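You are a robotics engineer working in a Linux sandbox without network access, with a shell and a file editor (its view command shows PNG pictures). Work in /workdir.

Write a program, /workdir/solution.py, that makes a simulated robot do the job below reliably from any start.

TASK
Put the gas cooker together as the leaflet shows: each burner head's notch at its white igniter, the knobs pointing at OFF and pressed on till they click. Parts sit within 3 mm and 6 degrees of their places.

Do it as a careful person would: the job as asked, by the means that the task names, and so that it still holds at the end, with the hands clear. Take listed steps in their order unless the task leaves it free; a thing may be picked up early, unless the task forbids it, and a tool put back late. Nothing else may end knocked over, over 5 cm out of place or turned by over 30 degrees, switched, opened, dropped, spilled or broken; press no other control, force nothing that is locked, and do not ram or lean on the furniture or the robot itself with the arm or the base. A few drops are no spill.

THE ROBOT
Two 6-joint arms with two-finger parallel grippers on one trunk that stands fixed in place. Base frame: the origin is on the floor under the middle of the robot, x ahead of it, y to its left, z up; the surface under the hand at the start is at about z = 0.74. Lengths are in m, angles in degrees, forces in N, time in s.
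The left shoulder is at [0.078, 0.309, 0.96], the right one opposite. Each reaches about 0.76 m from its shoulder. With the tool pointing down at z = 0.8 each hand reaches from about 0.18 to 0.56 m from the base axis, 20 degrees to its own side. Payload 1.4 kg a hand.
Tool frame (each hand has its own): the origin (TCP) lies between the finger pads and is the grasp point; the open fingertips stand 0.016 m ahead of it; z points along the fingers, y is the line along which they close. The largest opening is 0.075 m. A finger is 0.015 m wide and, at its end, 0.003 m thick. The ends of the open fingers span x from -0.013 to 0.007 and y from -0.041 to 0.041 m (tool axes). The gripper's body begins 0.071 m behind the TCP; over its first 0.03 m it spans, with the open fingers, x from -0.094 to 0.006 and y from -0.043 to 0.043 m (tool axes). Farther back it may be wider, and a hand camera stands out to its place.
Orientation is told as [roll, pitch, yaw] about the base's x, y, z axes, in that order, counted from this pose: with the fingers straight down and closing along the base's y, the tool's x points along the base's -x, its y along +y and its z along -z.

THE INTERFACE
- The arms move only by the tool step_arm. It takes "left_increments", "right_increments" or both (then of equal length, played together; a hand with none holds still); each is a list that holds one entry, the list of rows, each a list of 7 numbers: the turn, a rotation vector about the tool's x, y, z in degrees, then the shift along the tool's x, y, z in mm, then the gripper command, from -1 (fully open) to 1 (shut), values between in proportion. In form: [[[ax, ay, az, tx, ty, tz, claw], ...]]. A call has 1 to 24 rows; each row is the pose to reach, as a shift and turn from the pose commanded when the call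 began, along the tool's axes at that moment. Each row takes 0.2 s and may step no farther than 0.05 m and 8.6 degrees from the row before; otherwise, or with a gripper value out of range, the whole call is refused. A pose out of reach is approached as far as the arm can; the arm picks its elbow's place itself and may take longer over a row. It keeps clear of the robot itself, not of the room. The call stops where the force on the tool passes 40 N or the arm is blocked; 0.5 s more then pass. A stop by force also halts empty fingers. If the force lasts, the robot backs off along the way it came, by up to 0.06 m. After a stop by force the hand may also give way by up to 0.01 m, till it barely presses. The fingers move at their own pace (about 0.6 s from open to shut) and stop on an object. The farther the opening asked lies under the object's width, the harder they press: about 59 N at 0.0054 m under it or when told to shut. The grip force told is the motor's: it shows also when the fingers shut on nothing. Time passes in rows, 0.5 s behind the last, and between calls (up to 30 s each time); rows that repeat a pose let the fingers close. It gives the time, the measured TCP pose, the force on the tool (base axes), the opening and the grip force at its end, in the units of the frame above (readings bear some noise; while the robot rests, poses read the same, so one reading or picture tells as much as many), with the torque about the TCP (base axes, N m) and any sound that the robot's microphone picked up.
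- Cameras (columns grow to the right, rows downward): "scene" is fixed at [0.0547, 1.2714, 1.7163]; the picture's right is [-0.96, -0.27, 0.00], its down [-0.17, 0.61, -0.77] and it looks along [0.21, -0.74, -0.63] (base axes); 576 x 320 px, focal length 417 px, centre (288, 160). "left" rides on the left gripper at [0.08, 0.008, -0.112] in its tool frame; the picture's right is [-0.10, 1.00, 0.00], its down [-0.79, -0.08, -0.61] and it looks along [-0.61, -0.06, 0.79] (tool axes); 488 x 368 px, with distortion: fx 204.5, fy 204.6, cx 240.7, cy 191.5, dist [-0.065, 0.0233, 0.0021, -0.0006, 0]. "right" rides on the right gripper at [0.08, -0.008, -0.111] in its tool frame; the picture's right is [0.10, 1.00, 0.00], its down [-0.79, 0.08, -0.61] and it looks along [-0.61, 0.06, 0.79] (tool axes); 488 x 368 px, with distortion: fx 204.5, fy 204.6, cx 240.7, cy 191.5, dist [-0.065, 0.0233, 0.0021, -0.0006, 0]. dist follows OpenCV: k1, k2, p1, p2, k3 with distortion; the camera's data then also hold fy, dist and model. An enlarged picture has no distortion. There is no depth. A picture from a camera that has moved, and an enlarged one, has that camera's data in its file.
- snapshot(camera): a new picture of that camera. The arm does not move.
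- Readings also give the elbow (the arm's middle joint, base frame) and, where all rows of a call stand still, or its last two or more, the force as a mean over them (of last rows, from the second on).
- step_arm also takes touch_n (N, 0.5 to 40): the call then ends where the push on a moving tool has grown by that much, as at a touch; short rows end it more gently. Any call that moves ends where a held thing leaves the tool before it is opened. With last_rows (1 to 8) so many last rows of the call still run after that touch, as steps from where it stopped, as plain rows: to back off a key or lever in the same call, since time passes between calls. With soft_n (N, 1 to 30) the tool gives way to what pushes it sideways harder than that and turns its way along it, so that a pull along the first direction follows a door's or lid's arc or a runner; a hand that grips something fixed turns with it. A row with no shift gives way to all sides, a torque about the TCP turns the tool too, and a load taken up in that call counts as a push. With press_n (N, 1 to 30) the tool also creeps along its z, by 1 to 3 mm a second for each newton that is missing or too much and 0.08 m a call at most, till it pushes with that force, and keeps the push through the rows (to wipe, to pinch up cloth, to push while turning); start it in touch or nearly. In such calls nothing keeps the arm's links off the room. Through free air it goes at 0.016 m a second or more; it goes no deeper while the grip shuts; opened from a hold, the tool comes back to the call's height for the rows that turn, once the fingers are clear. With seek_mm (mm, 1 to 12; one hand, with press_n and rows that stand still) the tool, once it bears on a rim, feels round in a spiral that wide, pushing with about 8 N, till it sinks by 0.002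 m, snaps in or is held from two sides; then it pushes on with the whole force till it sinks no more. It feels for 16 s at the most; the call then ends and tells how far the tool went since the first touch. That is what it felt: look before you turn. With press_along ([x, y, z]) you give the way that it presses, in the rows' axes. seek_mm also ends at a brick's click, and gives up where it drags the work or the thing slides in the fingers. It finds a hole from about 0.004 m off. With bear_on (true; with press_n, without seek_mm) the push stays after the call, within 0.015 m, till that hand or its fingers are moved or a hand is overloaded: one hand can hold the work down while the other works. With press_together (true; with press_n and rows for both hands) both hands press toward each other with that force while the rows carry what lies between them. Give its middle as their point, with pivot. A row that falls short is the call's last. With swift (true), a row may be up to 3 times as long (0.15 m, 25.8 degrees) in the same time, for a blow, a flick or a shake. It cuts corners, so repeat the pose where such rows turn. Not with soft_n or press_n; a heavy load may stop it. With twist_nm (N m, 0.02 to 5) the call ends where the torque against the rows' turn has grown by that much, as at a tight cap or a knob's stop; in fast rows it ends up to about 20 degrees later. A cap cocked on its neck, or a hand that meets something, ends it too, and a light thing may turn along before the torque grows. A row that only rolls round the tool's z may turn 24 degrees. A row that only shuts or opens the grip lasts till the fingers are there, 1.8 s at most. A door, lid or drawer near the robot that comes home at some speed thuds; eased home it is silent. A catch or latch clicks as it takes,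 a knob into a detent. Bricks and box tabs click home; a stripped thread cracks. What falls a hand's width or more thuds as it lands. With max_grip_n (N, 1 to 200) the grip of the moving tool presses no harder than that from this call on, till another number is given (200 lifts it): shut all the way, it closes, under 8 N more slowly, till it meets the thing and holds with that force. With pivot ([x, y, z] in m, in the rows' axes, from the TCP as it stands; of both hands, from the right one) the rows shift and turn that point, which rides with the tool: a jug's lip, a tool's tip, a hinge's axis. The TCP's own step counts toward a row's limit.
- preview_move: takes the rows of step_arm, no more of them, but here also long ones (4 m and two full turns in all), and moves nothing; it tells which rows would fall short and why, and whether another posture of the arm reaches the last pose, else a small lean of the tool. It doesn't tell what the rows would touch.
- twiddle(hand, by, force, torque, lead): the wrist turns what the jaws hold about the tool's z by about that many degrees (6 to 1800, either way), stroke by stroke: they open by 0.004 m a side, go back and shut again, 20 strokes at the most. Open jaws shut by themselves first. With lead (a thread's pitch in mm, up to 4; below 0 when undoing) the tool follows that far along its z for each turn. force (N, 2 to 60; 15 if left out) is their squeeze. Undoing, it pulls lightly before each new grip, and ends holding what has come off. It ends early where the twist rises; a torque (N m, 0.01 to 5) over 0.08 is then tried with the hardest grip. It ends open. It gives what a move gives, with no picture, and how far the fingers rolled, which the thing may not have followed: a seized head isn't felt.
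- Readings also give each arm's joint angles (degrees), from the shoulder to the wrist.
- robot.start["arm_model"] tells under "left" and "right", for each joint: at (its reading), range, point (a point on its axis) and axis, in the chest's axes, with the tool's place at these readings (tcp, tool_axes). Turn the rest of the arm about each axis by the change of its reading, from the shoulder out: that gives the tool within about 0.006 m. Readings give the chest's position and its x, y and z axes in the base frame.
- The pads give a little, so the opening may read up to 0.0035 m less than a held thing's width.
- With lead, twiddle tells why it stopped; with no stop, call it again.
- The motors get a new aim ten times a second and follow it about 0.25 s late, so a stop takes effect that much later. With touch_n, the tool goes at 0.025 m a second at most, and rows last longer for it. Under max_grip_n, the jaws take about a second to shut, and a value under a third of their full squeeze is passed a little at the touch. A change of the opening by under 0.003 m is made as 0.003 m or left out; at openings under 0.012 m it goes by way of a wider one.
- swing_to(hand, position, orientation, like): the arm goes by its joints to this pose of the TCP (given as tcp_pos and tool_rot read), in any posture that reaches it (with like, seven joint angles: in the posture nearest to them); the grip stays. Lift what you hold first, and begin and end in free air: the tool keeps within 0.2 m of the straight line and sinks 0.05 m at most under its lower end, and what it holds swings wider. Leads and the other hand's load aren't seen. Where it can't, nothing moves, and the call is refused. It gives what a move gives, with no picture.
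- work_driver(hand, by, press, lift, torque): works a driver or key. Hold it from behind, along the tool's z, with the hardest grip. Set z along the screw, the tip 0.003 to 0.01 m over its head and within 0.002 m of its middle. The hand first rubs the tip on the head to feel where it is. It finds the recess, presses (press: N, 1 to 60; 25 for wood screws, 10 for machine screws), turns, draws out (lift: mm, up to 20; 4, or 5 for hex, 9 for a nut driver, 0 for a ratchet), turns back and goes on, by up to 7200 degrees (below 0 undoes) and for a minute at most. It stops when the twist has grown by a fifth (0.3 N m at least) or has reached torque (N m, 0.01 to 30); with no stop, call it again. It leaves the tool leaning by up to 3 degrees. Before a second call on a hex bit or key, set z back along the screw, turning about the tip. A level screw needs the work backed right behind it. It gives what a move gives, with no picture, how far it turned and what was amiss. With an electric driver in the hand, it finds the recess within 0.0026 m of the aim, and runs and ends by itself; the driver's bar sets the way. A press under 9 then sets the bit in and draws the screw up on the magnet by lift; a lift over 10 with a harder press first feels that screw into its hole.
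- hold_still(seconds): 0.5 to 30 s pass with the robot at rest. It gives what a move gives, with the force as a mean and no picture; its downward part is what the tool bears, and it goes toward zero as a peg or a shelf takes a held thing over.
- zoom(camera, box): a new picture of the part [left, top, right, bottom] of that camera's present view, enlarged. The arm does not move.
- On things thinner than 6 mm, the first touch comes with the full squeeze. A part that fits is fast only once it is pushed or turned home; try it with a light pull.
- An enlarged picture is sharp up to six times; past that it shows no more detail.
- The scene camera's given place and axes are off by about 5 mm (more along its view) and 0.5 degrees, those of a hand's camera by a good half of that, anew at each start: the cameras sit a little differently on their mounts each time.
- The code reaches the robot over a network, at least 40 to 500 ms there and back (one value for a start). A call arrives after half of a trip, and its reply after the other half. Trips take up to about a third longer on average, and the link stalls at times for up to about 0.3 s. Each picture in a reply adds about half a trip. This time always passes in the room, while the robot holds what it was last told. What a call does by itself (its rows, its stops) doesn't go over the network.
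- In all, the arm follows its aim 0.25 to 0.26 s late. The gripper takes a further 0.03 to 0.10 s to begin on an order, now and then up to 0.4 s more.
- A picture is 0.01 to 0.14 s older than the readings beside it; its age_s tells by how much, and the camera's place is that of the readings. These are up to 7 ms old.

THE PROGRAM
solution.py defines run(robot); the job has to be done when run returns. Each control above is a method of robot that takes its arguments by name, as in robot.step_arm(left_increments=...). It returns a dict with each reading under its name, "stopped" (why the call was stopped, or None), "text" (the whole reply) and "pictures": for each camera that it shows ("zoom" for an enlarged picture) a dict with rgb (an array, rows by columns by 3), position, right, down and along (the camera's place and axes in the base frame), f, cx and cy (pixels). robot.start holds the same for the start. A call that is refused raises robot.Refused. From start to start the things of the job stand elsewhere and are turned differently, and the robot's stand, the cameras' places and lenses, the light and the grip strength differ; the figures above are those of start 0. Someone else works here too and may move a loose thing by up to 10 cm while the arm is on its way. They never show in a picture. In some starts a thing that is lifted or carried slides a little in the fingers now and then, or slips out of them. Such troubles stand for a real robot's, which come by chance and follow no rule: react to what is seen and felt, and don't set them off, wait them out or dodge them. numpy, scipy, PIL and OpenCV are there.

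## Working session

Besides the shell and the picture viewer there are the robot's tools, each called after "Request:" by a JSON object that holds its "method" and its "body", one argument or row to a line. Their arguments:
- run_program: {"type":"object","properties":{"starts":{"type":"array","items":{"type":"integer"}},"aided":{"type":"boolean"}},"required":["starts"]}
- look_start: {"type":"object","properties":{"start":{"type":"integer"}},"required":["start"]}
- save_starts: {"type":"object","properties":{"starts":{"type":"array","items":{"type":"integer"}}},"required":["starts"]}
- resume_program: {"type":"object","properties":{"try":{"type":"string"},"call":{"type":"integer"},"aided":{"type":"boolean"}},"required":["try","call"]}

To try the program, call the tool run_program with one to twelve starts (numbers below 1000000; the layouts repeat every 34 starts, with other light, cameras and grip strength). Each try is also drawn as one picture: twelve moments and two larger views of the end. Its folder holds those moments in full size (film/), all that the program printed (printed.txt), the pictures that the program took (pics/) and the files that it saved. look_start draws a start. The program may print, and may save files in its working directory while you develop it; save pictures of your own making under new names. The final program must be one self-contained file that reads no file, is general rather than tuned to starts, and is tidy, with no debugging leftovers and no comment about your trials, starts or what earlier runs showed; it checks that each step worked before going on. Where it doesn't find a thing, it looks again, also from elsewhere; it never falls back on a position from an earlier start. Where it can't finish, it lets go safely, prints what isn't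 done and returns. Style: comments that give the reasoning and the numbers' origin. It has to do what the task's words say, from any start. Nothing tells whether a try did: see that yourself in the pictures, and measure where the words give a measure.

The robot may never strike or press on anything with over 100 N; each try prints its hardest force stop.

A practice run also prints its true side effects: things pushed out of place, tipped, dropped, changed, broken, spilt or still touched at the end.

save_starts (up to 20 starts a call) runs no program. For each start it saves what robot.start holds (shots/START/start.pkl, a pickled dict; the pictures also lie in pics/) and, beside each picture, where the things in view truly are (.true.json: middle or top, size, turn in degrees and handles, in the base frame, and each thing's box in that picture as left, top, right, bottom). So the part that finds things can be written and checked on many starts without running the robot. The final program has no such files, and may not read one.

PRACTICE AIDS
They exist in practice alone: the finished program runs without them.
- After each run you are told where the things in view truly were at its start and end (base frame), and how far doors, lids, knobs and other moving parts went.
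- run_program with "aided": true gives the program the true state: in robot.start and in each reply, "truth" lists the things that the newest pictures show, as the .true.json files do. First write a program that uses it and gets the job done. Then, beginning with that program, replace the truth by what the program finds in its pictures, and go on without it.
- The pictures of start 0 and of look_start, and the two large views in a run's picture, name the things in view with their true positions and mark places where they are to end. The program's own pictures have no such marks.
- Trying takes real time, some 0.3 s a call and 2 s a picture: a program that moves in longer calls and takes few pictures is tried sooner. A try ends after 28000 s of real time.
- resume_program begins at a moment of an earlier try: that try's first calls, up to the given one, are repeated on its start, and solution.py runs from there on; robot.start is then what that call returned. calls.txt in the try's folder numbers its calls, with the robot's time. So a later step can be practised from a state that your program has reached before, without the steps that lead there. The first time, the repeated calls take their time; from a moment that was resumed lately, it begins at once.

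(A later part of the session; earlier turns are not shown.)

```bash
cd /workdir; cat src/e_kinds.py src/f_world.py
```

```text
# ---------------------------------------------------------------- the parts

HEADINGS = 36                                           # grasps are tried every 10 degrees
ANY = range(HEADINGS)
TURNS = [flat(0, 0, 0, step * 2 * math.pi / HEADINGS) for step in ANY]
OFF_NOTCH = [k for k in ANY if 4 <= k % 18 <= 14]       # no finger within 40 degrees of a head's notch
ARMS = range(0, HEADINGS, HEADINGS // 4)                # along the arms of a pan support


class Grasp:
    """The tool's pose in the part's frame, and the way the fingers come off it.

    back: that way, in the part's frame; None for straight up in the room;
    span, opening: the fingers' width on the part and on the way to it;
    steps: the headings at which it can be used;
    swing: how the part moves, in its own frame, as the fingers shut on it."""

    def __init__(self, place, back, cost, span, opening, steps=ANY, swing=np.eye(4)):
        self.place, self.back, self.cost, self.steps, self.swing = place, back, cost, steps, swing
        self.span, self.opening = span, opening

    def turned(self, step):
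        Z = TURNS[step]
        return Grasp(Z @ self.place, Z[:3, :3] @ self.back, self.cost, self.span, self.opening,
                     swing=Z @ self.swing @ Z.T)

    def tool(self, part_place, off=0.0):
        return shifted(part_place @ self.place, off * (UP if self.back is None else part_place[:3, :3] @ self.back))


def pinch(lean):
    """The tool's pose with upright pads whose deepest point is at the origin."""
    R = hand_down(0, lean * DEG)
    pad = R @ (0.25 + 4.5 * np.clip(lean / 30, -1, 1), 0, 16)       # a little inside the fingertip's lower corner
    lowest = min((R @ (x, 0, z))[2] for x, z, _ in FINGER[:2])
    return pose(R, np.array([-pad[0], 0, -lowest]) * MM)


def side_grasps(depth, span, opening, steps=ANY, along=0, cost=0.0, leans=(-25, -12, 0, 12, 24, 34, 42, 48)):
    """The pads upright, the fingertips reaching down to `depth` (mm over the part's foot).

    Leaning about the closing line leaves the part level; leaning out adds to the arm's reach, and
    leaning in keeps the camera off the robot's platform."""
    return [Grasp(shifted(pinch(lean), np.array([along, 0, depth]) * MM), UP, cost + 0.3 * (lean / 30) ** 2,
                  span * MM, opening * MM, steps) for lean in leans]


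def wall_grasps(slope=41.5, radius=60.3, depth=7):
    """The tray's wall between the pads, the fingers sloping as it does."""
    grasps = []
    sloped = hand_down(0, slope * DEG)
    for roll in (-90, 90):
        for lean in (-12, 0, 12):
            R = sloped @ turn_z(roll * DEG) @ turn_y(-lean * DEG)
            tip = np.array([-radius, 0, depth + abs(lean) / 12]) * MM
            grasps.append(Grasp(pose(R, tip - R @ (0, 0, TIP[2])), -sloped[:, 2], abs(lean) / 60, 4 * MM, 13 * MM))
    return grasps


def post_grasps():
    """For a pan support at the end of the reach: its nearest post, also askew, so that it swings round."""
    grasps = []
    for skew in (0, -13, 13, -26, 26, -37, 37):
        for g in side_grasps(45, 3, 22, ARMS, -68, 0.3 + abs(skew) / 20, (44, 50, 55, 60)):
            g.swing = flat(-73 * MM, 0, 0, skew * DEG) @ flat(73 * MM, 0, 0)
            grasps.append(g)
    return grasps


class Kind:
    """What holds for all parts of one sort; lengths are given in mm.

    weight: in N, by how far the joints yield to it;
    folds: how many turns about its axis look alike, 0 for a round part;
    seated: the height of its foot over the top sheet when it is home, `yaw` its turn there;
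    entry, hover: how far above that it begins to go on, and is clear of everything at its seat;
    rim: how high over its foot the fingers can span it, however it lies; 0 where it is too wide."""

    def __init__(self, name, shape, radius, height, weight, folds, seated, entry, hover, grasps,
                 rim=0, yaw=0, slack=1.4):
        self.name, self.shape, self.weight, self.folds, self.grasps = name, shape, weight, folds, grasps
        self.yaw = yaw * DEG
        self.radius, self.height, self.seated, self.entry, self.hover, self.rim, self.slack = (
            v * MM for v in (radius, height, seated, entry, hover, rim, slack))
        self.members = [(shape, np.eye(4))]
        self.turns = range(0, HEADINGS, HEADINGS // folds if folds else 1)
        ring = [turn_z(a) @ (self.radius, 0, 0) for a in np.arange(0, 360, 20) * DEG]
        self.points = np.array([p * k + z * UP for p in ring for k, z in ((1, 0), (0.5, 0), (1, self.height))])

    def way_off(self, grasp):
        """How far back from the grasp the fingertips are 6 mm over the part's top."""
        if grasp.back is None:
            return self.radius + 12 * MM
        return (self.height + 6 * MM - carried(grasp.place, TIP)[2]) / grasp.back[2]

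    def lying(self, R):
        """The part's pose when it lies over the origin, turned by R."""
        return pose(R, -np.r_[R[:2, 2] * self.height / 2, (self.points @ R[2]).min()])

    def attitudes(self):
        """How it may lie after a fall, in steps that an outline's fit can bridge; the wide parts only lean."""
        step, most = (22.5 * DEG, math.pi) if self.rim else (10 * DEG, 50 * DEG)
        return [self.lying(turn_z(a) @ turn_y(tilt)) for tilt in np.arange(0, most + step / 2, step)
                for a in np.arange(0, 2 * math.pi, 2 * math.pi / max(1, round(2 * math.pi * math.sin(tilt) / step)))]


TRAY = Kind("tray", tray_shape(), 68, 14, 1.0, 0, 0, 6, 45, wall_grasps())
LARGE_HEAD = Kind("large head", head_shape(29, 19.15, 5.27, 14.4), 29, 26, 1.7, 1, 7.7, 12.5, 38,
                  side_grasps(13, 57, 70, OFF_NOTCH), rim=19.5)
SMALL_HEAD = Kind("small head", head_shape(23, 14.15, 4.2, 10.4), 23, 26, 0.85, 1, 7.7, 12.5, 38,
                  side_grasps(13, 45, 58, OFF_NOTCH), rim=19.5)
RING = Kind("flame ring", ring_shape(), 29, 15, 1.8, 0, 27.7, 6, 30, side_grasps(7.5, 57, 70), rim=10.5)
LARGE_CAP = Kind("large cap", cap_shape(29.5), 29.5, 14, 1.3, 0, 37.6, 5, 30, side_grasps(5, 57.5, 70), rim=8)
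SMALL_CAP = Kind("small cap", cap_shape(23.5), 23.5, 14, 0.75, 0, 28.5, 5, 30, side_grasps(5, 45.5, 58), rim=8)
SUPPORT = Kind("pan support", support_shape(), 78, 59, 1.85, 4, 0, 14, 60,
               side_grasps(45, 3, 22, ARMS, -54) + side_grasps(45, 3, 22, ARMS, 54) + post_grasps(), yaw=45)
KNOB = Kind("knob", knob_shape(), 18, 21, 0.2, 1, 3.5, 11, 35,
            side_grasps(10.5, 11, 25, (9, 27)) + side_grasps(3, 33.5, 48, cost=0.5), rim=4.5, slack=0.9)

# The leaflet's steps in their order; within a step the order is free.
STEPS = ([(TRAY, LARGE), (TRAY, SMALL)], [(LARGE_HEAD, LARGE), (SMALL_HEAD, SMALL)], [(RING, LARGE)],
         [(LARGE_CAP, LARGE), (SMALL_CAP, SMALL)], [(SUPPORT, LARGE), (SUPPORT, SMALL)],
         [(KNOB, SPINDLES[0]), (KNOB, SPINDLES[1])])
WANTED = [kind for step in STEPS for kind, _ in step]
KINDS = list(dict.fromkeys(WANTED))


class Part:
    def __init__(self, kind, place):
        self.kind = kind
        self.place = place                              # in the room, while it lies loose
        self.home = self.seat = None                    # in the cooker's frame, once it is on: as meant, as seen
        self.held = None                                # in the tool's frame, while it is carried
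        self.grasp = None


# ---------------------------------------------------------------- what is where

COOKER = cooker_shape()
CORNERS = [(x * HALF_X * MM, y * HALF_Y * MM, 0) for x in (-1, 1) for y in (-1, 1)]


def fixed_shapes():
    """The table, and the robot's platform, mast and shoulders with the margin that the arms keep from them."""
    table, body = Shape(), Shape()
    table.box((-500, -1500, 0), (1500, 1500, TABLE / MM))
    body.box((-200, -444, 798), (163, 444, 868))
    body.box((-200, -80, 868), (60, 80, 1600))
    for y in (-300, 300):
        body.box((0, y - 50, 868), (130, y + 50, 1010))
    return table, body


TABLE_TOP, BODY = fixed_shapes()
LEAFLET = Shape()                                       # room left for the leaflet that leans behind the cooker
LEAFLET.solid([(x, y, z) for y in (-290, 290) for x, z in ((160, -62), (450, -62), (290, 220), (450, 220))])


class World:
    """The things, and a Kalman filter for both arms' errors and the cooker's x, y and yaw."""

    def __init__(self, robot):
        self.state = np.zeros(21)
        arm_doubt = [*np.array([1, 2, 2.5, 3, 1, 1.5]) * DEG, 3 * MM, 3 * MM, 3 * MM]
        self.covariance = np.diag(np.array(2 * arm_doubt + [0, 0, 0]) ** 2)
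        self.arms = Arm(robot, "left", self.state[:9]), Arm(robot, "right", self.state[9:18])
        self.cooker_known = False
        self.parts, self.last_seen = [], None
        self.shaken = False                             # whether something may have hit the parts that are on
        self.ground = None                              # lines round the part of the table that is known to be there
        self.sides, self.walls = [0.0, 0.0], None
        for arm in self.arms:
            self.widen([arm.foot, *carried(arm.tool, hand_points(OPEN))])

    def widen(self, points):
        """A wall may stand beside the table: the hands go at most 9 cm beyond what is known to be there."""
        y = np.array(points)[:, 1]
        self.sides = [min(self.sides[0], y.min() - 0.09), max(self.sides[1], y.max() + 0.09)]
        self.walls = Shape()
        for side, far in zip(self.sides, (-3000, 3000)):
            self.walls.box((-3000, side / MM, 0), (3000, far, 3000))

    @property
    def cooker(self):
        return flat(self.state[18], self.state[19], HOB, self.state[20])

    def put_cooker(self, T):
        """Start the cooker's place anew."""
        self.state[18:] = *T[:2, 3], yaw_of(T)
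        self.covariance[18:], self.covariance[:, 18:] = 0, 0
        self.covariance[18:, 18:] = np.diag([0.1, 0.1, 0.3]) ** 2
        self.cooker_known = True
        self.widen(carried(T, CORNERS))

    def other(self, arm):
        return self.arms[arm is self.arms[0]]

    def parking(self, arm):
        """The tool's pose high up at the arm's own side, out of the other arm's way."""
        y = np.clip(math.copysign(0.4, arm.foot[1]), self.sides[0] + 0.1, self.sides[1] - 0.1)
        azimuth = math.asin((y - arm.foot[1]) / 0.25)
        return pose(hand_down(azimuth), (arm.foot[0] + 0.25 * math.cos(azimuth), y, HIGH_UP))

    def nearest_arm(self, point):
        return min(self.arms, key=lambda arm: np.linalg.norm(point - arm.foot))

    def over_cooker(self, points, margin=0.0):
        return (np.abs(carried(inverse(self.cooker), points)[..., :2]) - margin < (HALF_X * MM, HALF_Y * MM)).all(-1)

    def loose(self):
        return [p for p in self.parts if p.seat is None and p.held is None]

    def where(self, part):
        return part.place if part.seat is None else self.cooker @ part.seat

    def lose(self, part):
        """Forget a part that is not where it was; it has to be looked for anew."""
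        self.parts.remove(part)
        self.last_seen = part.place[:3, 3]
        self.shaken |= self.over_cooker(self.last_seen, part.kind.radius)

    def note_ground(self):
        """Wherever things stand, and between them, there is table."""
        points = np.vstack([carried(self.cooker, CORNERS)] + [carried(p.place, p.kind.points) for p in self.parts])
        self.ground = ConvexHull(points[:, :2]).equations
        self.widen(points)

    def assembly(self, but=None):
        """The cooker with the parts that are on it."""
        return [(COOKER, np.eye(4))] + [(p.kind.shape, p.seat) for p in self.parts if p.seat is not None and p is not but]

    def things(self, but=()):
        found = [(p.kind.shape, self.where(p)) for p in self.parts if p.held is None and p not in but]
        return found + [(COOKER, self.cooker)] * self.cooker_known

    def obstacles(self, but=()):
        found = self.things(but) + [(BODY, np.eye(4)), (self.walls, np.eye(4))]
        if self.cooker_known:
            found.append((LEAFLET, pose(position=self.cooker[:3, 3])))
        return [(shape, inverse(T)) for shape, T in found]

    def blockers(self, arm, things=()):
        """What may hide edges from this hand's camera."""
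        back, tool = inverse(arm.eye), inverse(arm.mount)
        found = [(hand_shape(arm.width), tool, 1.5 * MM)] + [(shape, back @ T, 2 * MM) for shape, T in things]
        found.append((BODY, back, 0.0))
        if arm.load:
            found.append((arm.load.kind.shape, tool @ arm.load.held, 1.5 * MM))
        return found

    def learn(self, arm, seen, level=None):
        """Correct the arm's errors by a sighting of the cooker, or of a part that lies at `level`."""
        covariance = 4 * seen.covariance                # neighbouring edge points err alike
        if level is not None:
            covariance += np.diag([0.05, 0.05, 0, 0, 0, 0.5]) ** 2

        def miss():
            return between(arm.eye, (self.cooker if level is None else level) @ inverse(seen.place))

        residual, rate = miss(), np.zeros((6, len(self.state)))
        for i in range(len(self.state)):
            self.state[i] += 1e-5
            rate[:, i] = (residual - miss()) * 1e5
            self.state[i] -= 1e-5
        R, p = seen.place[:3, :3], seen.place[:3, 3]
        spread = np.block([[R, np.cross(p, R.T).T], [0 * R, R]])
        # The joints' sag, which the filter leaves out, amounts to about 1 mm and 0.35 degrees.
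        noise = spread @ covariance @ spread.T + np.diag([MM] * 3 + [0.35 * DEG] * 3) ** 2
        total = rate @ self.covariance @ rate.T + noise
        if residual @ np.linalg.solve(total, residual) > 50:
            return False
        gain = self.covariance @ rate.T @ np.linalg.inv(total)
        self.state += gain @ residual
        self.covariance -= gain @ rate @ self.covariance
        return True

    def doubt(self, arm):
        """How far the camera's direction may still be off."""
        first = 9 * self.arms.index(arm)
        pitch = self.covariance[first + 1:first + 4, first + 1:first + 4].sum()
        return math.sqrt(pitch + self.covariance[first + 4, first + 4] + (0.5 * DEG) ** 2)


def clearance(points, obstacles):
    """The least distance of each set of points (the last two axes) from the obstacles."""
    every = points.reshape(-1, 3)
    gaps = np.full(len(every), 1.0)
    for shape, back in obstacles:
        gaps = np.minimum(gaps, shape.gaps(carried(back, every)))
    return gaps.reshape(points.shape[:-1]).min(-1)
```

```bash
cd /workdir; cat src/g_plan.py src/h_eyes.py
```

```text
# ---------------------------------------------------------------- choosing hand, grasp and way

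class Plan:
    """Take the part with this arm and grasp to `seat` on the cooker, to `spot` on the table, or else set it right."""

    def __init__(self, cost, arm=None, grasp=None, seat=None, spot=None):
        self.cost, self.arm, self.grasp, self.seat, self.spot = cost, arm, grasp, seat, spot


def strain(q):
    """What a posture costs: little in mid range, about 1 where a joint nears its end."""
    _, _, elbow, pitch, yaw, roll = q / DEG
    return (max(0, (52 - elbow) / 14) ** 2 + 0.5 * max(0, (abs(pitch) - 72) / 12) ** 2
            + (yaw / 70) ** 2 + 0.5 * (roll / 100) ** 4)


def reach_costs(world, arm, part, options, rise=0.0):
    """What it costs to bring the hand to the part, for each (grasp, pose of the part) at one place.

    The cost is infinite where the arm does not reach, the hand does not fit, or it cannot `rise` from there."""
    costs, ways = np.full(len(options), np.inf), {}
    for i, (grasp, place) in enumerate(options):
        way = grasp.tool(place), grasp.tool(place, 0.03)
        postures = [arm.joints(way[0], 2 * DEG)]
        if postures[0] is not None:
            postures += [arm.joints(T, 2 * DEG) for T in (way[1], raised(way[0], rise))]
        if all(q is not None for q in postures):
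            ways[i] = way
            costs[i] = grasp.cost + max(map(strain, postures)) + sum(
                3 for T in arm.shunned if (np.abs(between(T, way[0])) < [0.02] * 3 + [13 * DEG] * 3).all())
    if not ways:
        return costs
    body = carried(place, part.kind.points)
    middle, tools = body.mean(0), np.array(list(ways.values()))
    # Where the part itself lies in the room left for the leaflet, the leaflet is not on that side.
    near = [(shape, back) for shape, back in world.obstacles(but=[part])
            if (0.03 if shape is LEAFLET else -1) < shape.gaps(carried(back, [middle]))[0] < 0.3]
    hand = hand_points(grasp.opening)
    points = np.einsum("nwij,pj->nwpi", tools[..., :3, :3], hand) + tools[..., None, :3, 3]
    over_table = (points[..., 2] - TABLE + 0.012 * (hand[:, 2] > -0.02)).min((1, 2))
    points[..., 2] = np.maximum(points[..., 2], body[:, 2].min() + 0.012)   # tips may brush what it lies on
    gaps = np.minimum(clearance(points, near).min(1), over_table)
    extra = np.where(gaps < 0, np.inf, 2 * np.maximum(0, 1.5 - gaps / (8 * MM)) ** 2 + 5 * (gaps < 2.5 * MM))
    eyes = (tools @ arm.mount[:, 3]).mean(1)[:, None, :3]
    sight = clearance(middle + (eyes - middle) * np.linspace(0.3, 1, 20)[:, None], near)
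    extra += 1.5 * np.clip(1 - sight / 0.015, 0, 1.5) ** 2          # something may hide the part from the camera
    parked = np.linalg.norm(tools[:, 0, :2, 3] - world.parking(world.other(arm))[:2, 3], axis=1)
    costs[list(ways)] += extra + np.maximum(0, (0.27 - parked) / 0.07) ** 2
    return costs


def grasp_costs(world, arm, part, place, turns=(0,), rise=0.0, taking=False):
    """The cost of each heading and grasp of the part at `place`."""
    costs = np.full((HEADINGS, len(part.kind.grasps)), np.inf)
    if np.linalg.norm(place[:3, 3] - arm.foot) < 0.85:
        for v, grasp in enumerate(part.kind.grasps):
            steps = list({(k + t) % HEADINGS for k in grasp.steps for t in turns})
            swing = grasp.swing if taking else np.eye(4)
            costs[steps, v] = reach_costs(world, arm, part, [(grasp, place @ TURNS[k] @ swing) for k in steps], rise)
    return costs


def free_spots(world, part, movers, fitters):
    """Some free places on the table that lie well for an arm that has the part and one that can put it on."""
    spots = grid(0.7, 0.02) + (0.4, 0.15, TABLE)
    spots = spots[(spots[:, :2] @ world.ground[:, :2].T + world.ground[:, 2]).max(1) < -part.kind.radius]
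    room = np.full(len(spots), 0.05)
    for shape, back in world.obstacles(but=[part]):
        if shape is not BODY:
            room = np.minimum(room, shape.gaps(carried(back, spots + 8 * MM * UP)) - part.kind.radius)
    for other in world.parts:
        if other is not part and other.seat is None:
            distance = np.linalg.norm(spots - other.place[:3, 3], axis=1)
            room = np.minimum(room, distance - other.kind.radius - part.kind.radius)

    def stretch(arms):                                  # an arm works best 0.3 to 0.42 m from its foot
        return np.min([np.maximum(0, np.abs(np.linalg.norm((spots - a.foot)[:, :2], axis=1) - 0.36) - 0.06)
                       for a in arms], axis=0)

    score = (stretch(movers) + stretch(fitters) + 2 * np.maximum(0, 0.28 - spots[:, 0]) - 2 * room
             + 0.1 * np.linalg.norm(spots - part.place[:3, 3], axis=1))
    score[room < 12 * MM] = np.inf
    chosen = []
    while len(chosen) < 6 and np.isfinite(score.min()):
        chosen.append(spots[np.argmin(score)])
        score[np.linalg.norm(spots - chosen[-1], axis=1) < 0.05] = np.inf
    return chosen


def landing(world, arm, part, grasp, spots):
    """Cost and pose of the part when it is set down on one of the spots, as upright as the hand can turn it."""
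    kind, best = part.kind, (np.inf, None)
    for tilt in sorted(np.arange(-96, 97, 6), key=abs) if kind.rim else [0]:
        lying = kind.lying(turn(tilt * DEG * grasp.place[:3, 1]))
        cost = abs(tilt) / 12 + 2 * (tilt != 0)
        if cost < best[0] and tilt_of(lying @ grasp.place) > 115 * DEG:
            for spot in spots:
                places = [pose(position=spot) @ Z @ lying for Z in TURNS]
                costs = cost + reach_costs(world, arm, part, [(grasp, place) for place in places])
                best = min(best, (costs.min(), places[np.argmin(costs)]), key=lambda option: option[0])
    return best


def righting_plan(world, part):
    """Span a tumbled part across its level diameter, so that leaning the hand the other way turns it back.

    The table lets the hand lean by about 100 degrees in all; what lies upside down may need two goes."""
    kind, place = part.kind, part.place
    middle = carried(place, kind.rim * UP)
    depth = min(6 * MM, middle[2] - carried(place, kind.points)[:, 2].min() - 2.5 * MM)
    span, opening = kind.grasps[-1].span, min(OPEN, kind.grasps[-1].opening + 6 * MM)
    best = Plan(np.inf)
    for arm in world.arms:
        spots = free_spots(world, part, [arm], [arm])[:3]
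        for lean in range(-42, 55, 8):
            for side in (-1, 1):                        # the camera on one side of the part's axis or the other
                grasps = []
                for Z in TURNS:
                    T = inverse(place) @ shifted(Z @ pinch(lean), middle - depth * UP)
                    if abs(T[2, 1]) < math.sin(11 * DEG) and side * Z[:3, 0] @ place[:3, 2] >= 0:
                        grasps.append(Grasp(T, None, 0.3 * (lean / 30) ** 2 + 30 * T[2, 1] ** 2, span, opening))
                costs = reach_costs(world, arm, part, [(grasp, place) for grasp in grasps])
                if costs.min(initial=np.inf) < best.cost:
                    grasp = grasps[np.argmin(costs)]
                    cost = costs.min() + landing(world, arm, part, grasp, spots)[0] - grasp.cost
                    best = min(best, Plan(cost, arm, grasp), key=lambda plan: plan.cost)
    return best


def clearing_plan(world, part):
    """Take a part that lies on the cooker, or leans on something, to a free place on the table."""
    best = Plan(np.inf)
    for arm in world.arms:
        spots = free_spots(world, part, [arm], [arm])[:3]
        costs = grasp_costs(world, arm, part, part.place, taking=True)
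        for v, step in enumerate(costs.argmin(0)):
            if costs[step, v] < best.cost:
                grasp = part.kind.grasps[v].turned(step)
                cost = costs[step, v] + landing(world, arm, part, grasp, spots)[0] - grasp.cost
                best = min(best, Plan(cost, arm, grasp), key=lambda plan: plan.cost)
    return best


def make_plan(world, part, seat):
    """The cheapest way to bring the part to its seat, if need be by way of the table."""
    kind = part.kind
    if kind.rim and tilt_of(part.place) > 10 * DEG:
        return righting_plan(world, part)
    if seat is None:
        return clearing_plan(world, part)
    take, give, best = {}, {}, Plan(np.inf)
    for arm in world.arms:
        take[arm] = grasp_costs(world, arm, part, part.place, taking=True)
        costs = grasp_costs(world, arm, part, world.cooker @ seat, kind.turns, kind.entry + 0.01)
        give[arm] = np.array([np.roll(costs, -t, 0) for t in kind.turns])
        total = take[arm] + give[arm]
        t, step, v = np.unravel_index(np.argmin(total), total.shape)
        if total[t, step, v] < best.cost:
            best = Plan(total[t, step, v], arm, kind.grasps[v].turned(step), seat=seat @ TURNS[kind.turns[t]])
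    detour = 2.0                                        # what putting it down on the way costs
    least_take, least_give = (min(costs.min() for costs in table.values()) for table in (take, give))
    if best.cost <= least_take + detour + least_give:
        return best
    movers = [arm for arm in world.arms if np.isfinite(take[arm].min())]
    fitters = [arm for arm in world.arms if give[arm].min() < least_give + 0.5]
    for spot in free_spots(world, part, movers, fitters):
        there = {arm: grasp_costs(world, arm, part, pose(position=spot), ANY) for arm in {*movers, *fitters}}
        for yaw in ANY:
            onward = min((np.roll(there[arm], -yaw, 0) + give[arm]).min() for arm in fitters)
            for arm in movers:
                total = take[arm] + np.roll(there[arm], -yaw, 0) + onward + detour
                step, v = np.unravel_index(np.argmin(total), total.shape)
                if total[step, v] < best.cost:
                    best = Plan(total[step, v], arm, kind.grasps[v].turned(step), spot=pose(position=spot) @ TURNS[yaw])
    return best


def find_way(world, arm, goal):
    """Joint angles from here to the goal: up, across as low as is safe, and down."""
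    start = arm.tool
    end, points, safe = arm.joints_near(goal), hand_points(max(arm.width, arm.opening)), 18 * MM
    if arm.load:                                        # a wide part droops more, and may tip in the fingers
        points = np.vstack([points, carried(arm.load.held, arm.load.kind.points)])
        safe += 0.28 * arm.load.kind.radius

    def gap(postures, obstacle):
        return clearance(np.array([carried(arm.tool_at(q), points) for q in postures]), [obstacle]).min()

    def climb(T, height):
        return [arm.joints_near(raised(T, z)) for z in np.arange(height - T[2, 3], 1e-4, -0.02)[::-1]]

    # The room left for walls and leaflet is generous: a way may go as far into it as its ends do.
    obstacles = world.obstacles() + [(TABLE_TOP, np.eye(4))]
    allowed = [max(0, safe - gap([arm.q, end], o)) if o[0] in (world.walls, LEAFLET) else 0 for o in obstacles]
    ways = []
    for height in np.arange(min(start[2, 3], goal[2, 3]), 1.05, 0.015):
        up, down = [arm.q] + climb(start, height), climb(goal, height)[::-1] + [end]
        count = 2 + int(np.abs(down[0] - up[-1]).max() / (2.5 * DEG))
        across = list(np.linspace(up[-1], down[0], count))
        ways.append((min(gap(across, o) + a for o, a in zip(obstacles, allowed)), up[1:] + across[1:] + down[1:]))
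        if ways[-1][0] > safe - MM:
            break
    least, way = max(ways, key=lambda w: w[0])
    if least < 3 * MM:
        raise Trouble("no clear way")
    return way


def rest(world, arm):
    T = world.parking(arm)
    if np.linalg.norm(arm.tool[:3, 3] - T[:3, 3]) > 0.04:
        arm.follow(find_way(world, arm, T), 0.25)


def travel(world, arm, goal):
    rest(world, world.other(arm))
    arm.follow(find_way(world, arm, goal), 0.15 if arm.load else 0.25)


# ---------------------------------------------------------------- looking

GOOD = 0.45             # share of an outline that has to lie on edges; a wrong match gets about 0.3


def levelled(T):
    return flat(*T[:3, 3], yaw_of(T))


class Eyes:
    """Finds things.  Poses come back in the room as the looking arm reckons it, so that its own
    errors drop out of the short move that follows."""

    def __init__(self, robot, world):
        self.robot, self.world = robot, world

    def face(self, arm, target, height=HIGH_UP, swivel=0.0):
        """Bring the target into the part of the picture that the fingers leave free."""
        out, options = target - arm.foot, []
        for aside in np.arange(-40, 41, 10) * DEG:
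            heading = math.atan2(out[1], out[0]) + aside
            across = turn_z(heading)[:, 1]
            for lean in np.arange(-16, 60, 4) * DEG:
                R = hand_down(heading + swivel, lean)
                sight, eye = R @ turn_y(-16 * DEG) @ UP, R @ arm.mount[:3, 3]
                distance = (target[2] - height - eye[2]) / sight[2]
                T = pose(R, target - (out @ across) * across - distance * sight - eye)
                q, askew = arm.joints(T, 2 * DEG), abs(out @ across) / distance
                if q is not None and askew < 0.7:
                    options.append((strain(q) + (lean + 0.2) ** 2 + 2 * askew ** 2, T))
        obstacles = self.world.obstacles()
        for _, T in sorted(options, key=lambda option: option[0]):
            if clearance(carried(T, hand_points(OPEN)), obstacles) > 0.02:
                arm.opening = OPEN
                return travel(self.world, arm, T)
        raise Trouble("no place to look from")

    def set_mount(self, arm):
        """The fingers' outlines tell where the camera really sits; it is given to 3 mm and 0.3 degrees."""
        fingers, told = [(finger_edges(arm.width), np.eye(4))], inverse(arm.mount)
        views = [arm.picture()]
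        for side in (-1, 1):
            views.append(arm.picture(carried(arm.tool, [(0, side * arm.width / 2, z) for z in (-0.02, 0.016)]), 0.012))
        doubt = [3 * MM] * 3 + [0.3 * DEG] * 3
        rough = fit(views[:1], fingers, told, told, doubt, (), (12, 10, 8, 6, 4, 3, 2, 2))
        seen = fit(views, fingers, rough.place, told, doubt)
        if seen.quality > 0.6:
            arm.mount = inverse(seen.place)
        return seen.quality > 0.6

    # ------------------------------------------------------------ the cooker

    def scan_for_cooker(self, view, eye, middle, tilt, blockers=()):
        members = self.world.assembly()
        seen = search([view], members, inverse(eye) @ flat(*middle[:2], HOB), [0.05, 0.05, 0.01, tilt, tilt, 0.1],
                      blockers, 0.25, np.arange(0, 360, 5) * DEG, 10)
        other_way = search([view], members, seen.place @ flat(0, 0, 0, math.pi),
                           [0.02, 0.02, 0.01, tilt, tilt, 0.05], blockers, 0.03)
        return max(seen, other_way, key=lambda s: s.quality)

    def find_cooker(self):
        """The scene camera hints where to look; a hand's camera has to confirm it."""
        world = self.world
        scene = View(self.robot.snapshot(camera="scene")["pictures"]["scene"])
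        hint = scene.told @ self.scan_for_cooker(scene, scene.told, (0.5, 0.05), 1 * DEG).place
        for target in [hint[:3, 3]] + [np.array([x, y, HOB]) for x in (0.5, 0.4, 0.62) for y in (0.2, 0, -0.2, 0.4)]:
            arm = world.nearest_arm(target)
            try:
                self.face(arm, target)
            except Trouble:
                continue
            seen = self.scan_for_cooker(arm.picture(), arm.eye, target, 4 * DEG, world.blockers(arm))
            if seen.quality > GOOD:
                world.put_cooker(arm.eye @ seen.place)
                world.learn(arm, seen)
                return
        raise Stuck("the cooker is not to be seen")

    def see_cooker(self, arm, close_ups=(), but=None):
        """The cooker's pose, told by its own edges and those of the parts that are on it."""
        world = self.world
        views = [arm.picture(), *close_ups]
        prior, angle = inverse(arm.eye) @ world.cooker, world.doubt(arm)
        shift = 2 * MM + angle * np.linalg.norm(prior[:3, 3])
        doubt = [shift] * 3 + [angle] * 3
        loose = [(p.kind.shape, world.where(p)) for p in world.parts if p.held is None and (p.seat is None or p is but)]
        blockers, members = world.blockers(arm, loose), world.assembly(but)
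        seen = search(views[:1], members, prior, doubt, blockers, 2.5 * shift, (0, -1.5 * angle, 1.5 * angle), 3)
        if seen.quality < GOOD:
            moved = search(views[:1], members, prior, doubt, blockers, 0.11, np.arange(-30, 31, 3) * DEG, 6)
            if moved.quality > GOOD:
                seen = moved
                if np.linalg.norm(between(prior, seen.place)[:3]) > 4 * shift:
                    world.put_cooker(arm.eye @ seen.place)
            elif seen.quality < 0.35:                   # a grazing view shows less, but it is where it was
                raise Trouble("the cooker is not seen clearly")
        if close_ups:
            seen = fit(views, members, seen.place, seen.place, doubt, blockers)
        world.learn(arm, seen)
        return arm.eye @ seen.place

    # ------------------------------------------------------------ the parts

    def missing(self):
        return [kind for kind in KINDS if sum(p.kind is kind for p in self.world.parts) < WANTED.count(kind)]

    def look_for_new(self, arm, points, margin=0.0):
        """A picture round the points; once all parts were found, without the edges of the known things."""
        world, angle = self.world, self.world.doubt(arm)
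        view = arm.picture(points, margin)
        if world.ground is not None:
            groups = [(world.assembly(), world.cooker)] + [(p.kind.members, p.place) for p in world.loose()]
            sightings = [search([view], members, inverse(arm.eye) @ T, [5 * MM] * 3 + [angle] * 3,
                                world.blockers(arm), 0.01) for members, T in groups]
            for (members, _), seen in zip(groups, sightings):
                if seen.quality > 0.3:
                    view.strike(members, seen.place)
        return view

    def candidates(self, arm, target, least):
        """Places round the target where the outline of a missing part seems to lie, the likeliest first.

        At first the parts stand on the table; one that has fallen may lie anyhow, also on the cooker.
        Each place comes with the poses that match best there."""
        world, fallen = self.world, self.world.ground is not None
        view = self.look_for_new(arm, target + grid(0.12, 0.06))
        back, slack, found = inverse(arm.eye), 3 + fallen, []
        for kind in self.missing():
            attitudes = kind.attitudes() if fallen else [np.eye(4)]
            for level in (TABLE, HOB + 0.003, HOB + 0.025) if fallen else (TABLE,):
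                middle = np.r_[target[:2], level]
                T = back @ pose(position=middle)
                shifts = grid(0.22, slack * np.linalg.norm(T[:3, 3]) / view.focal[0])
                shifts = shifts[view.inside(view.project(carried(T, shifts)))
                                & (world.over_cooker(middle + shifts) == (level > TABLE))]
                for p in () if fallen else world.parts:
                    distance = np.linalg.norm((middle + shifts - p.place[:3, 3])[:, :2], axis=1)
                    shifts = shifts[distance > 0.8 * (p.kind.radius + kind.radius)]
                if not len(shifts):
                    continue
                outlines = [view.outline([(kind.shape, lying)], T, (), 3 + 60 * kind.radius) for lying in attitudes]
                scores = np.array([view.scores(rows[rows[:, 7] < 1], T, shifts, slack, fallen) for rows in outlines])
                while scores.max() > least:
                    score, best = scores.max(), shifts[scores.max(0).argmax()]
                    close = np.linalg.norm(shifts - best, axis=1) < kind.radius
                    ranks = np.argsort(-scores[:, close].max(1))[:6 * fallen]
                    poses = [shifted(attitudes[k], middle + shifts[close][scores[k, close].argmax()]) for k in ranks]
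                    found.append((score, kind, middle + best, poses))
                    scores[:, close] = 0
        return sorted(found, key=lambda c: -c[0])

    def identify(self, arm, guess, where, poses):
        """Look closely at a candidate and add the part that it proves to be."""
        world, angle, back = self.world, self.world.doubt(arm), inverse(arm.eye)
        view = self.look_for_new(arm, where + guess.points, 0.025)
        blockers = world.blockers(arm, world.things())
        trials = [(kind, pose(position=where), [0.01, 0.01, 3 * MM, angle, angle, 0.1], 3)
                  for kind in KINDS if 0.6 < kind.radius / guess.radius < 1.7]
        trials += [(guess, T, [8 * MM] * 3 + [10 * DEG] * 3, 1) for T in poses]
        sightings = [(kind, locate(view, kind, back @ T, doubt, blockers, 0.018, 0, tries))
                     for kind, T, doubt, tries in trials]
        # A plain outline also fits a richer one, so the length of what matches decides.
        kind, seen = max(sightings, key=lambda s: s[1].length * (s[1].quality - 0.5) * (s[1].weakest > 0.25))
        if seen.quality > 0.63 and seen.weakest > 0.25 and kind in self.missing():
            part = Part(kind, arm.eye @ seen.place)
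            self.settle(arm, part, seen)
            world.parts.append(part)
            world.widen(carried(part.place, kind.points))

    def survey(self, near):
        """Look over the table and the cooker, beginning `near` a point, till no part is missing."""
        world = self.world
        targets = [np.array([x, y, TABLE]) for x in (0.28, 0.48, 0.68) for y in (-0.25, 0.03, 0.31, 0.59)]
        if world.ground is None:
            targets.sort(key=lambda t: np.linalg.norm(t - near) + world.over_cooker(t))
        else:
            targets = sorted([near, *targets], key=lambda t: np.linalg.norm((t - near)[:2]))
            targets = [np.array([*t[:2], HOB if world.over_cooker(t) else TABLE]) for t in targets]
        for swivel, shift, least in ((0, 0, 0.13), (0.4, (0.07, 0.1, 0), 0.08), (-0.4, (-0.07, -0.1, 0), 0.08)):
            for target in targets:
                arm, tried = world.nearest_arm(target + shift), []
                try:
                    self.face(arm, target + shift, swivel=swivel)
                except Trouble:
                    continue
                known = len(world.parts)
                for _, kind, where, poses in self.candidates(arm, target + shift, least):
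                    taken = [(p.place[:3, 3], 0.8 * (p.kind.radius + kind.radius)) for p in world.parts[known:]]
                    taken += [(at, 0.02) for other, at in tried if 0.6 < kind.radius / other.radius < 1.7]
                    if len(tried) < 10 and kind in self.missing() and all(
                            np.linalg.norm(where - at) > room for at, room in taken):
                        tried.append((kind, where))
                        self.identify(arm, kind, where, poses)
                if not self.missing():
                    return
        raise Stuck("these parts are not to be seen: " + ", ".join(kind.name for kind in self.missing()))

    def settle(self, arm, part, seen):
        """Note a loose part's place.  One that lies flat on the table also corrects the arm's errors."""
        T = arm.eye @ seen.place
        part.place = T
        if tilt_of(T) < 5 * DEG and abs(T[2, 3] - TABLE) < 0.012:
            self.world.learn(arm, seen, flat(*T[:2, 3], TABLE, yaw_of(T)))
            T = levelled(arm.eye @ seen.place)
            part.place = flat(*T[:2, 3], TABLE, yaw_of(T))
        return T

    def see_part(self, arm, part, reach):
        """The pose of a loose part that lies within `reach` of where it is expected; else None."""
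        world, kind, angle = self.world, part.kind, self.world.doubt(arm)
        view = arm.picture(carried(part.place, kind.points), reach)
        standing = part.place[2, 3] == TABLE
        doubt = [reach, reach, 2.5 * MM, angle, angle, 0.1] if standing else [6 * MM] * 3 + [4 * DEG] * 3
        seen = locate(view, kind, inverse(arm.eye) @ part.place, doubt,
                      world.blockers(arm, world.things(but=[part])), reach, 0.15)
        if seen.quality < 0.5 or (standing and seen.key_missed):
            return None
        return self.settle(arm, part, seen)

    def see_load(self, arm):
        """Measure how the part sits in the fingers; gives the picture."""
        world, part = self.world, arm.load
        view = arm.picture(carried(arm.tool @ part.held, part.kind.points), 0.012)
        posts = [thing for thing in world.things() if thing[0] is SUPPORT.shape]
        seen = locate(view, part.kind, inverse(arm.mount) @ part.held, [3 * MM] * 3 + [5 * DEG] * 3,
                      world.blockers(arm, posts)[:-1], 0.008)
        if seen.quality < GOOD:
            raise Trouble(f"the {part.kind.name} is not seen in the fingers")
        part.held = arm.mount @ seen.place
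        return view

    def see_seated(self, arm, part):
        """Where a part that should be on its seat is, in the cooker's frame; None if it is not near there."""
        world, kind = self.world, part.kind
        view = arm.picture(carried(world.where(part), kind.points), 0.012)
        cooker = inverse(arm.eye) @ self.see_cooker(arm, [view], but=part)
        others = [(shape, cooker @ T, -0.3 * MM) for shape, T in world.assembly(but=part)]
        seen = locate(view, kind, cooker @ part.seat, [3 * MM, 3 * MM, 4 * MM] + [7 * DEG] * 3,
                      world.blockers(arm) + others, 0.008)
        if seen.quality < GOOD or (kind.folds and seen.keyed < 0.3):
            return None
        # Distance is told by size alone, to some 3 mm; within that the part is taken to be at its seat's height.
        found = inverse(cooker) @ seen.place
        sight = cooker[:3, :3].T @ seen.place[:3, 3] / np.linalg.norm(seen.place[:3, 3])
        return shifted(found, sight * np.clip((kind.seated - found[2, 3]) / sight[2], -3 * MM, 3 * MM))
```

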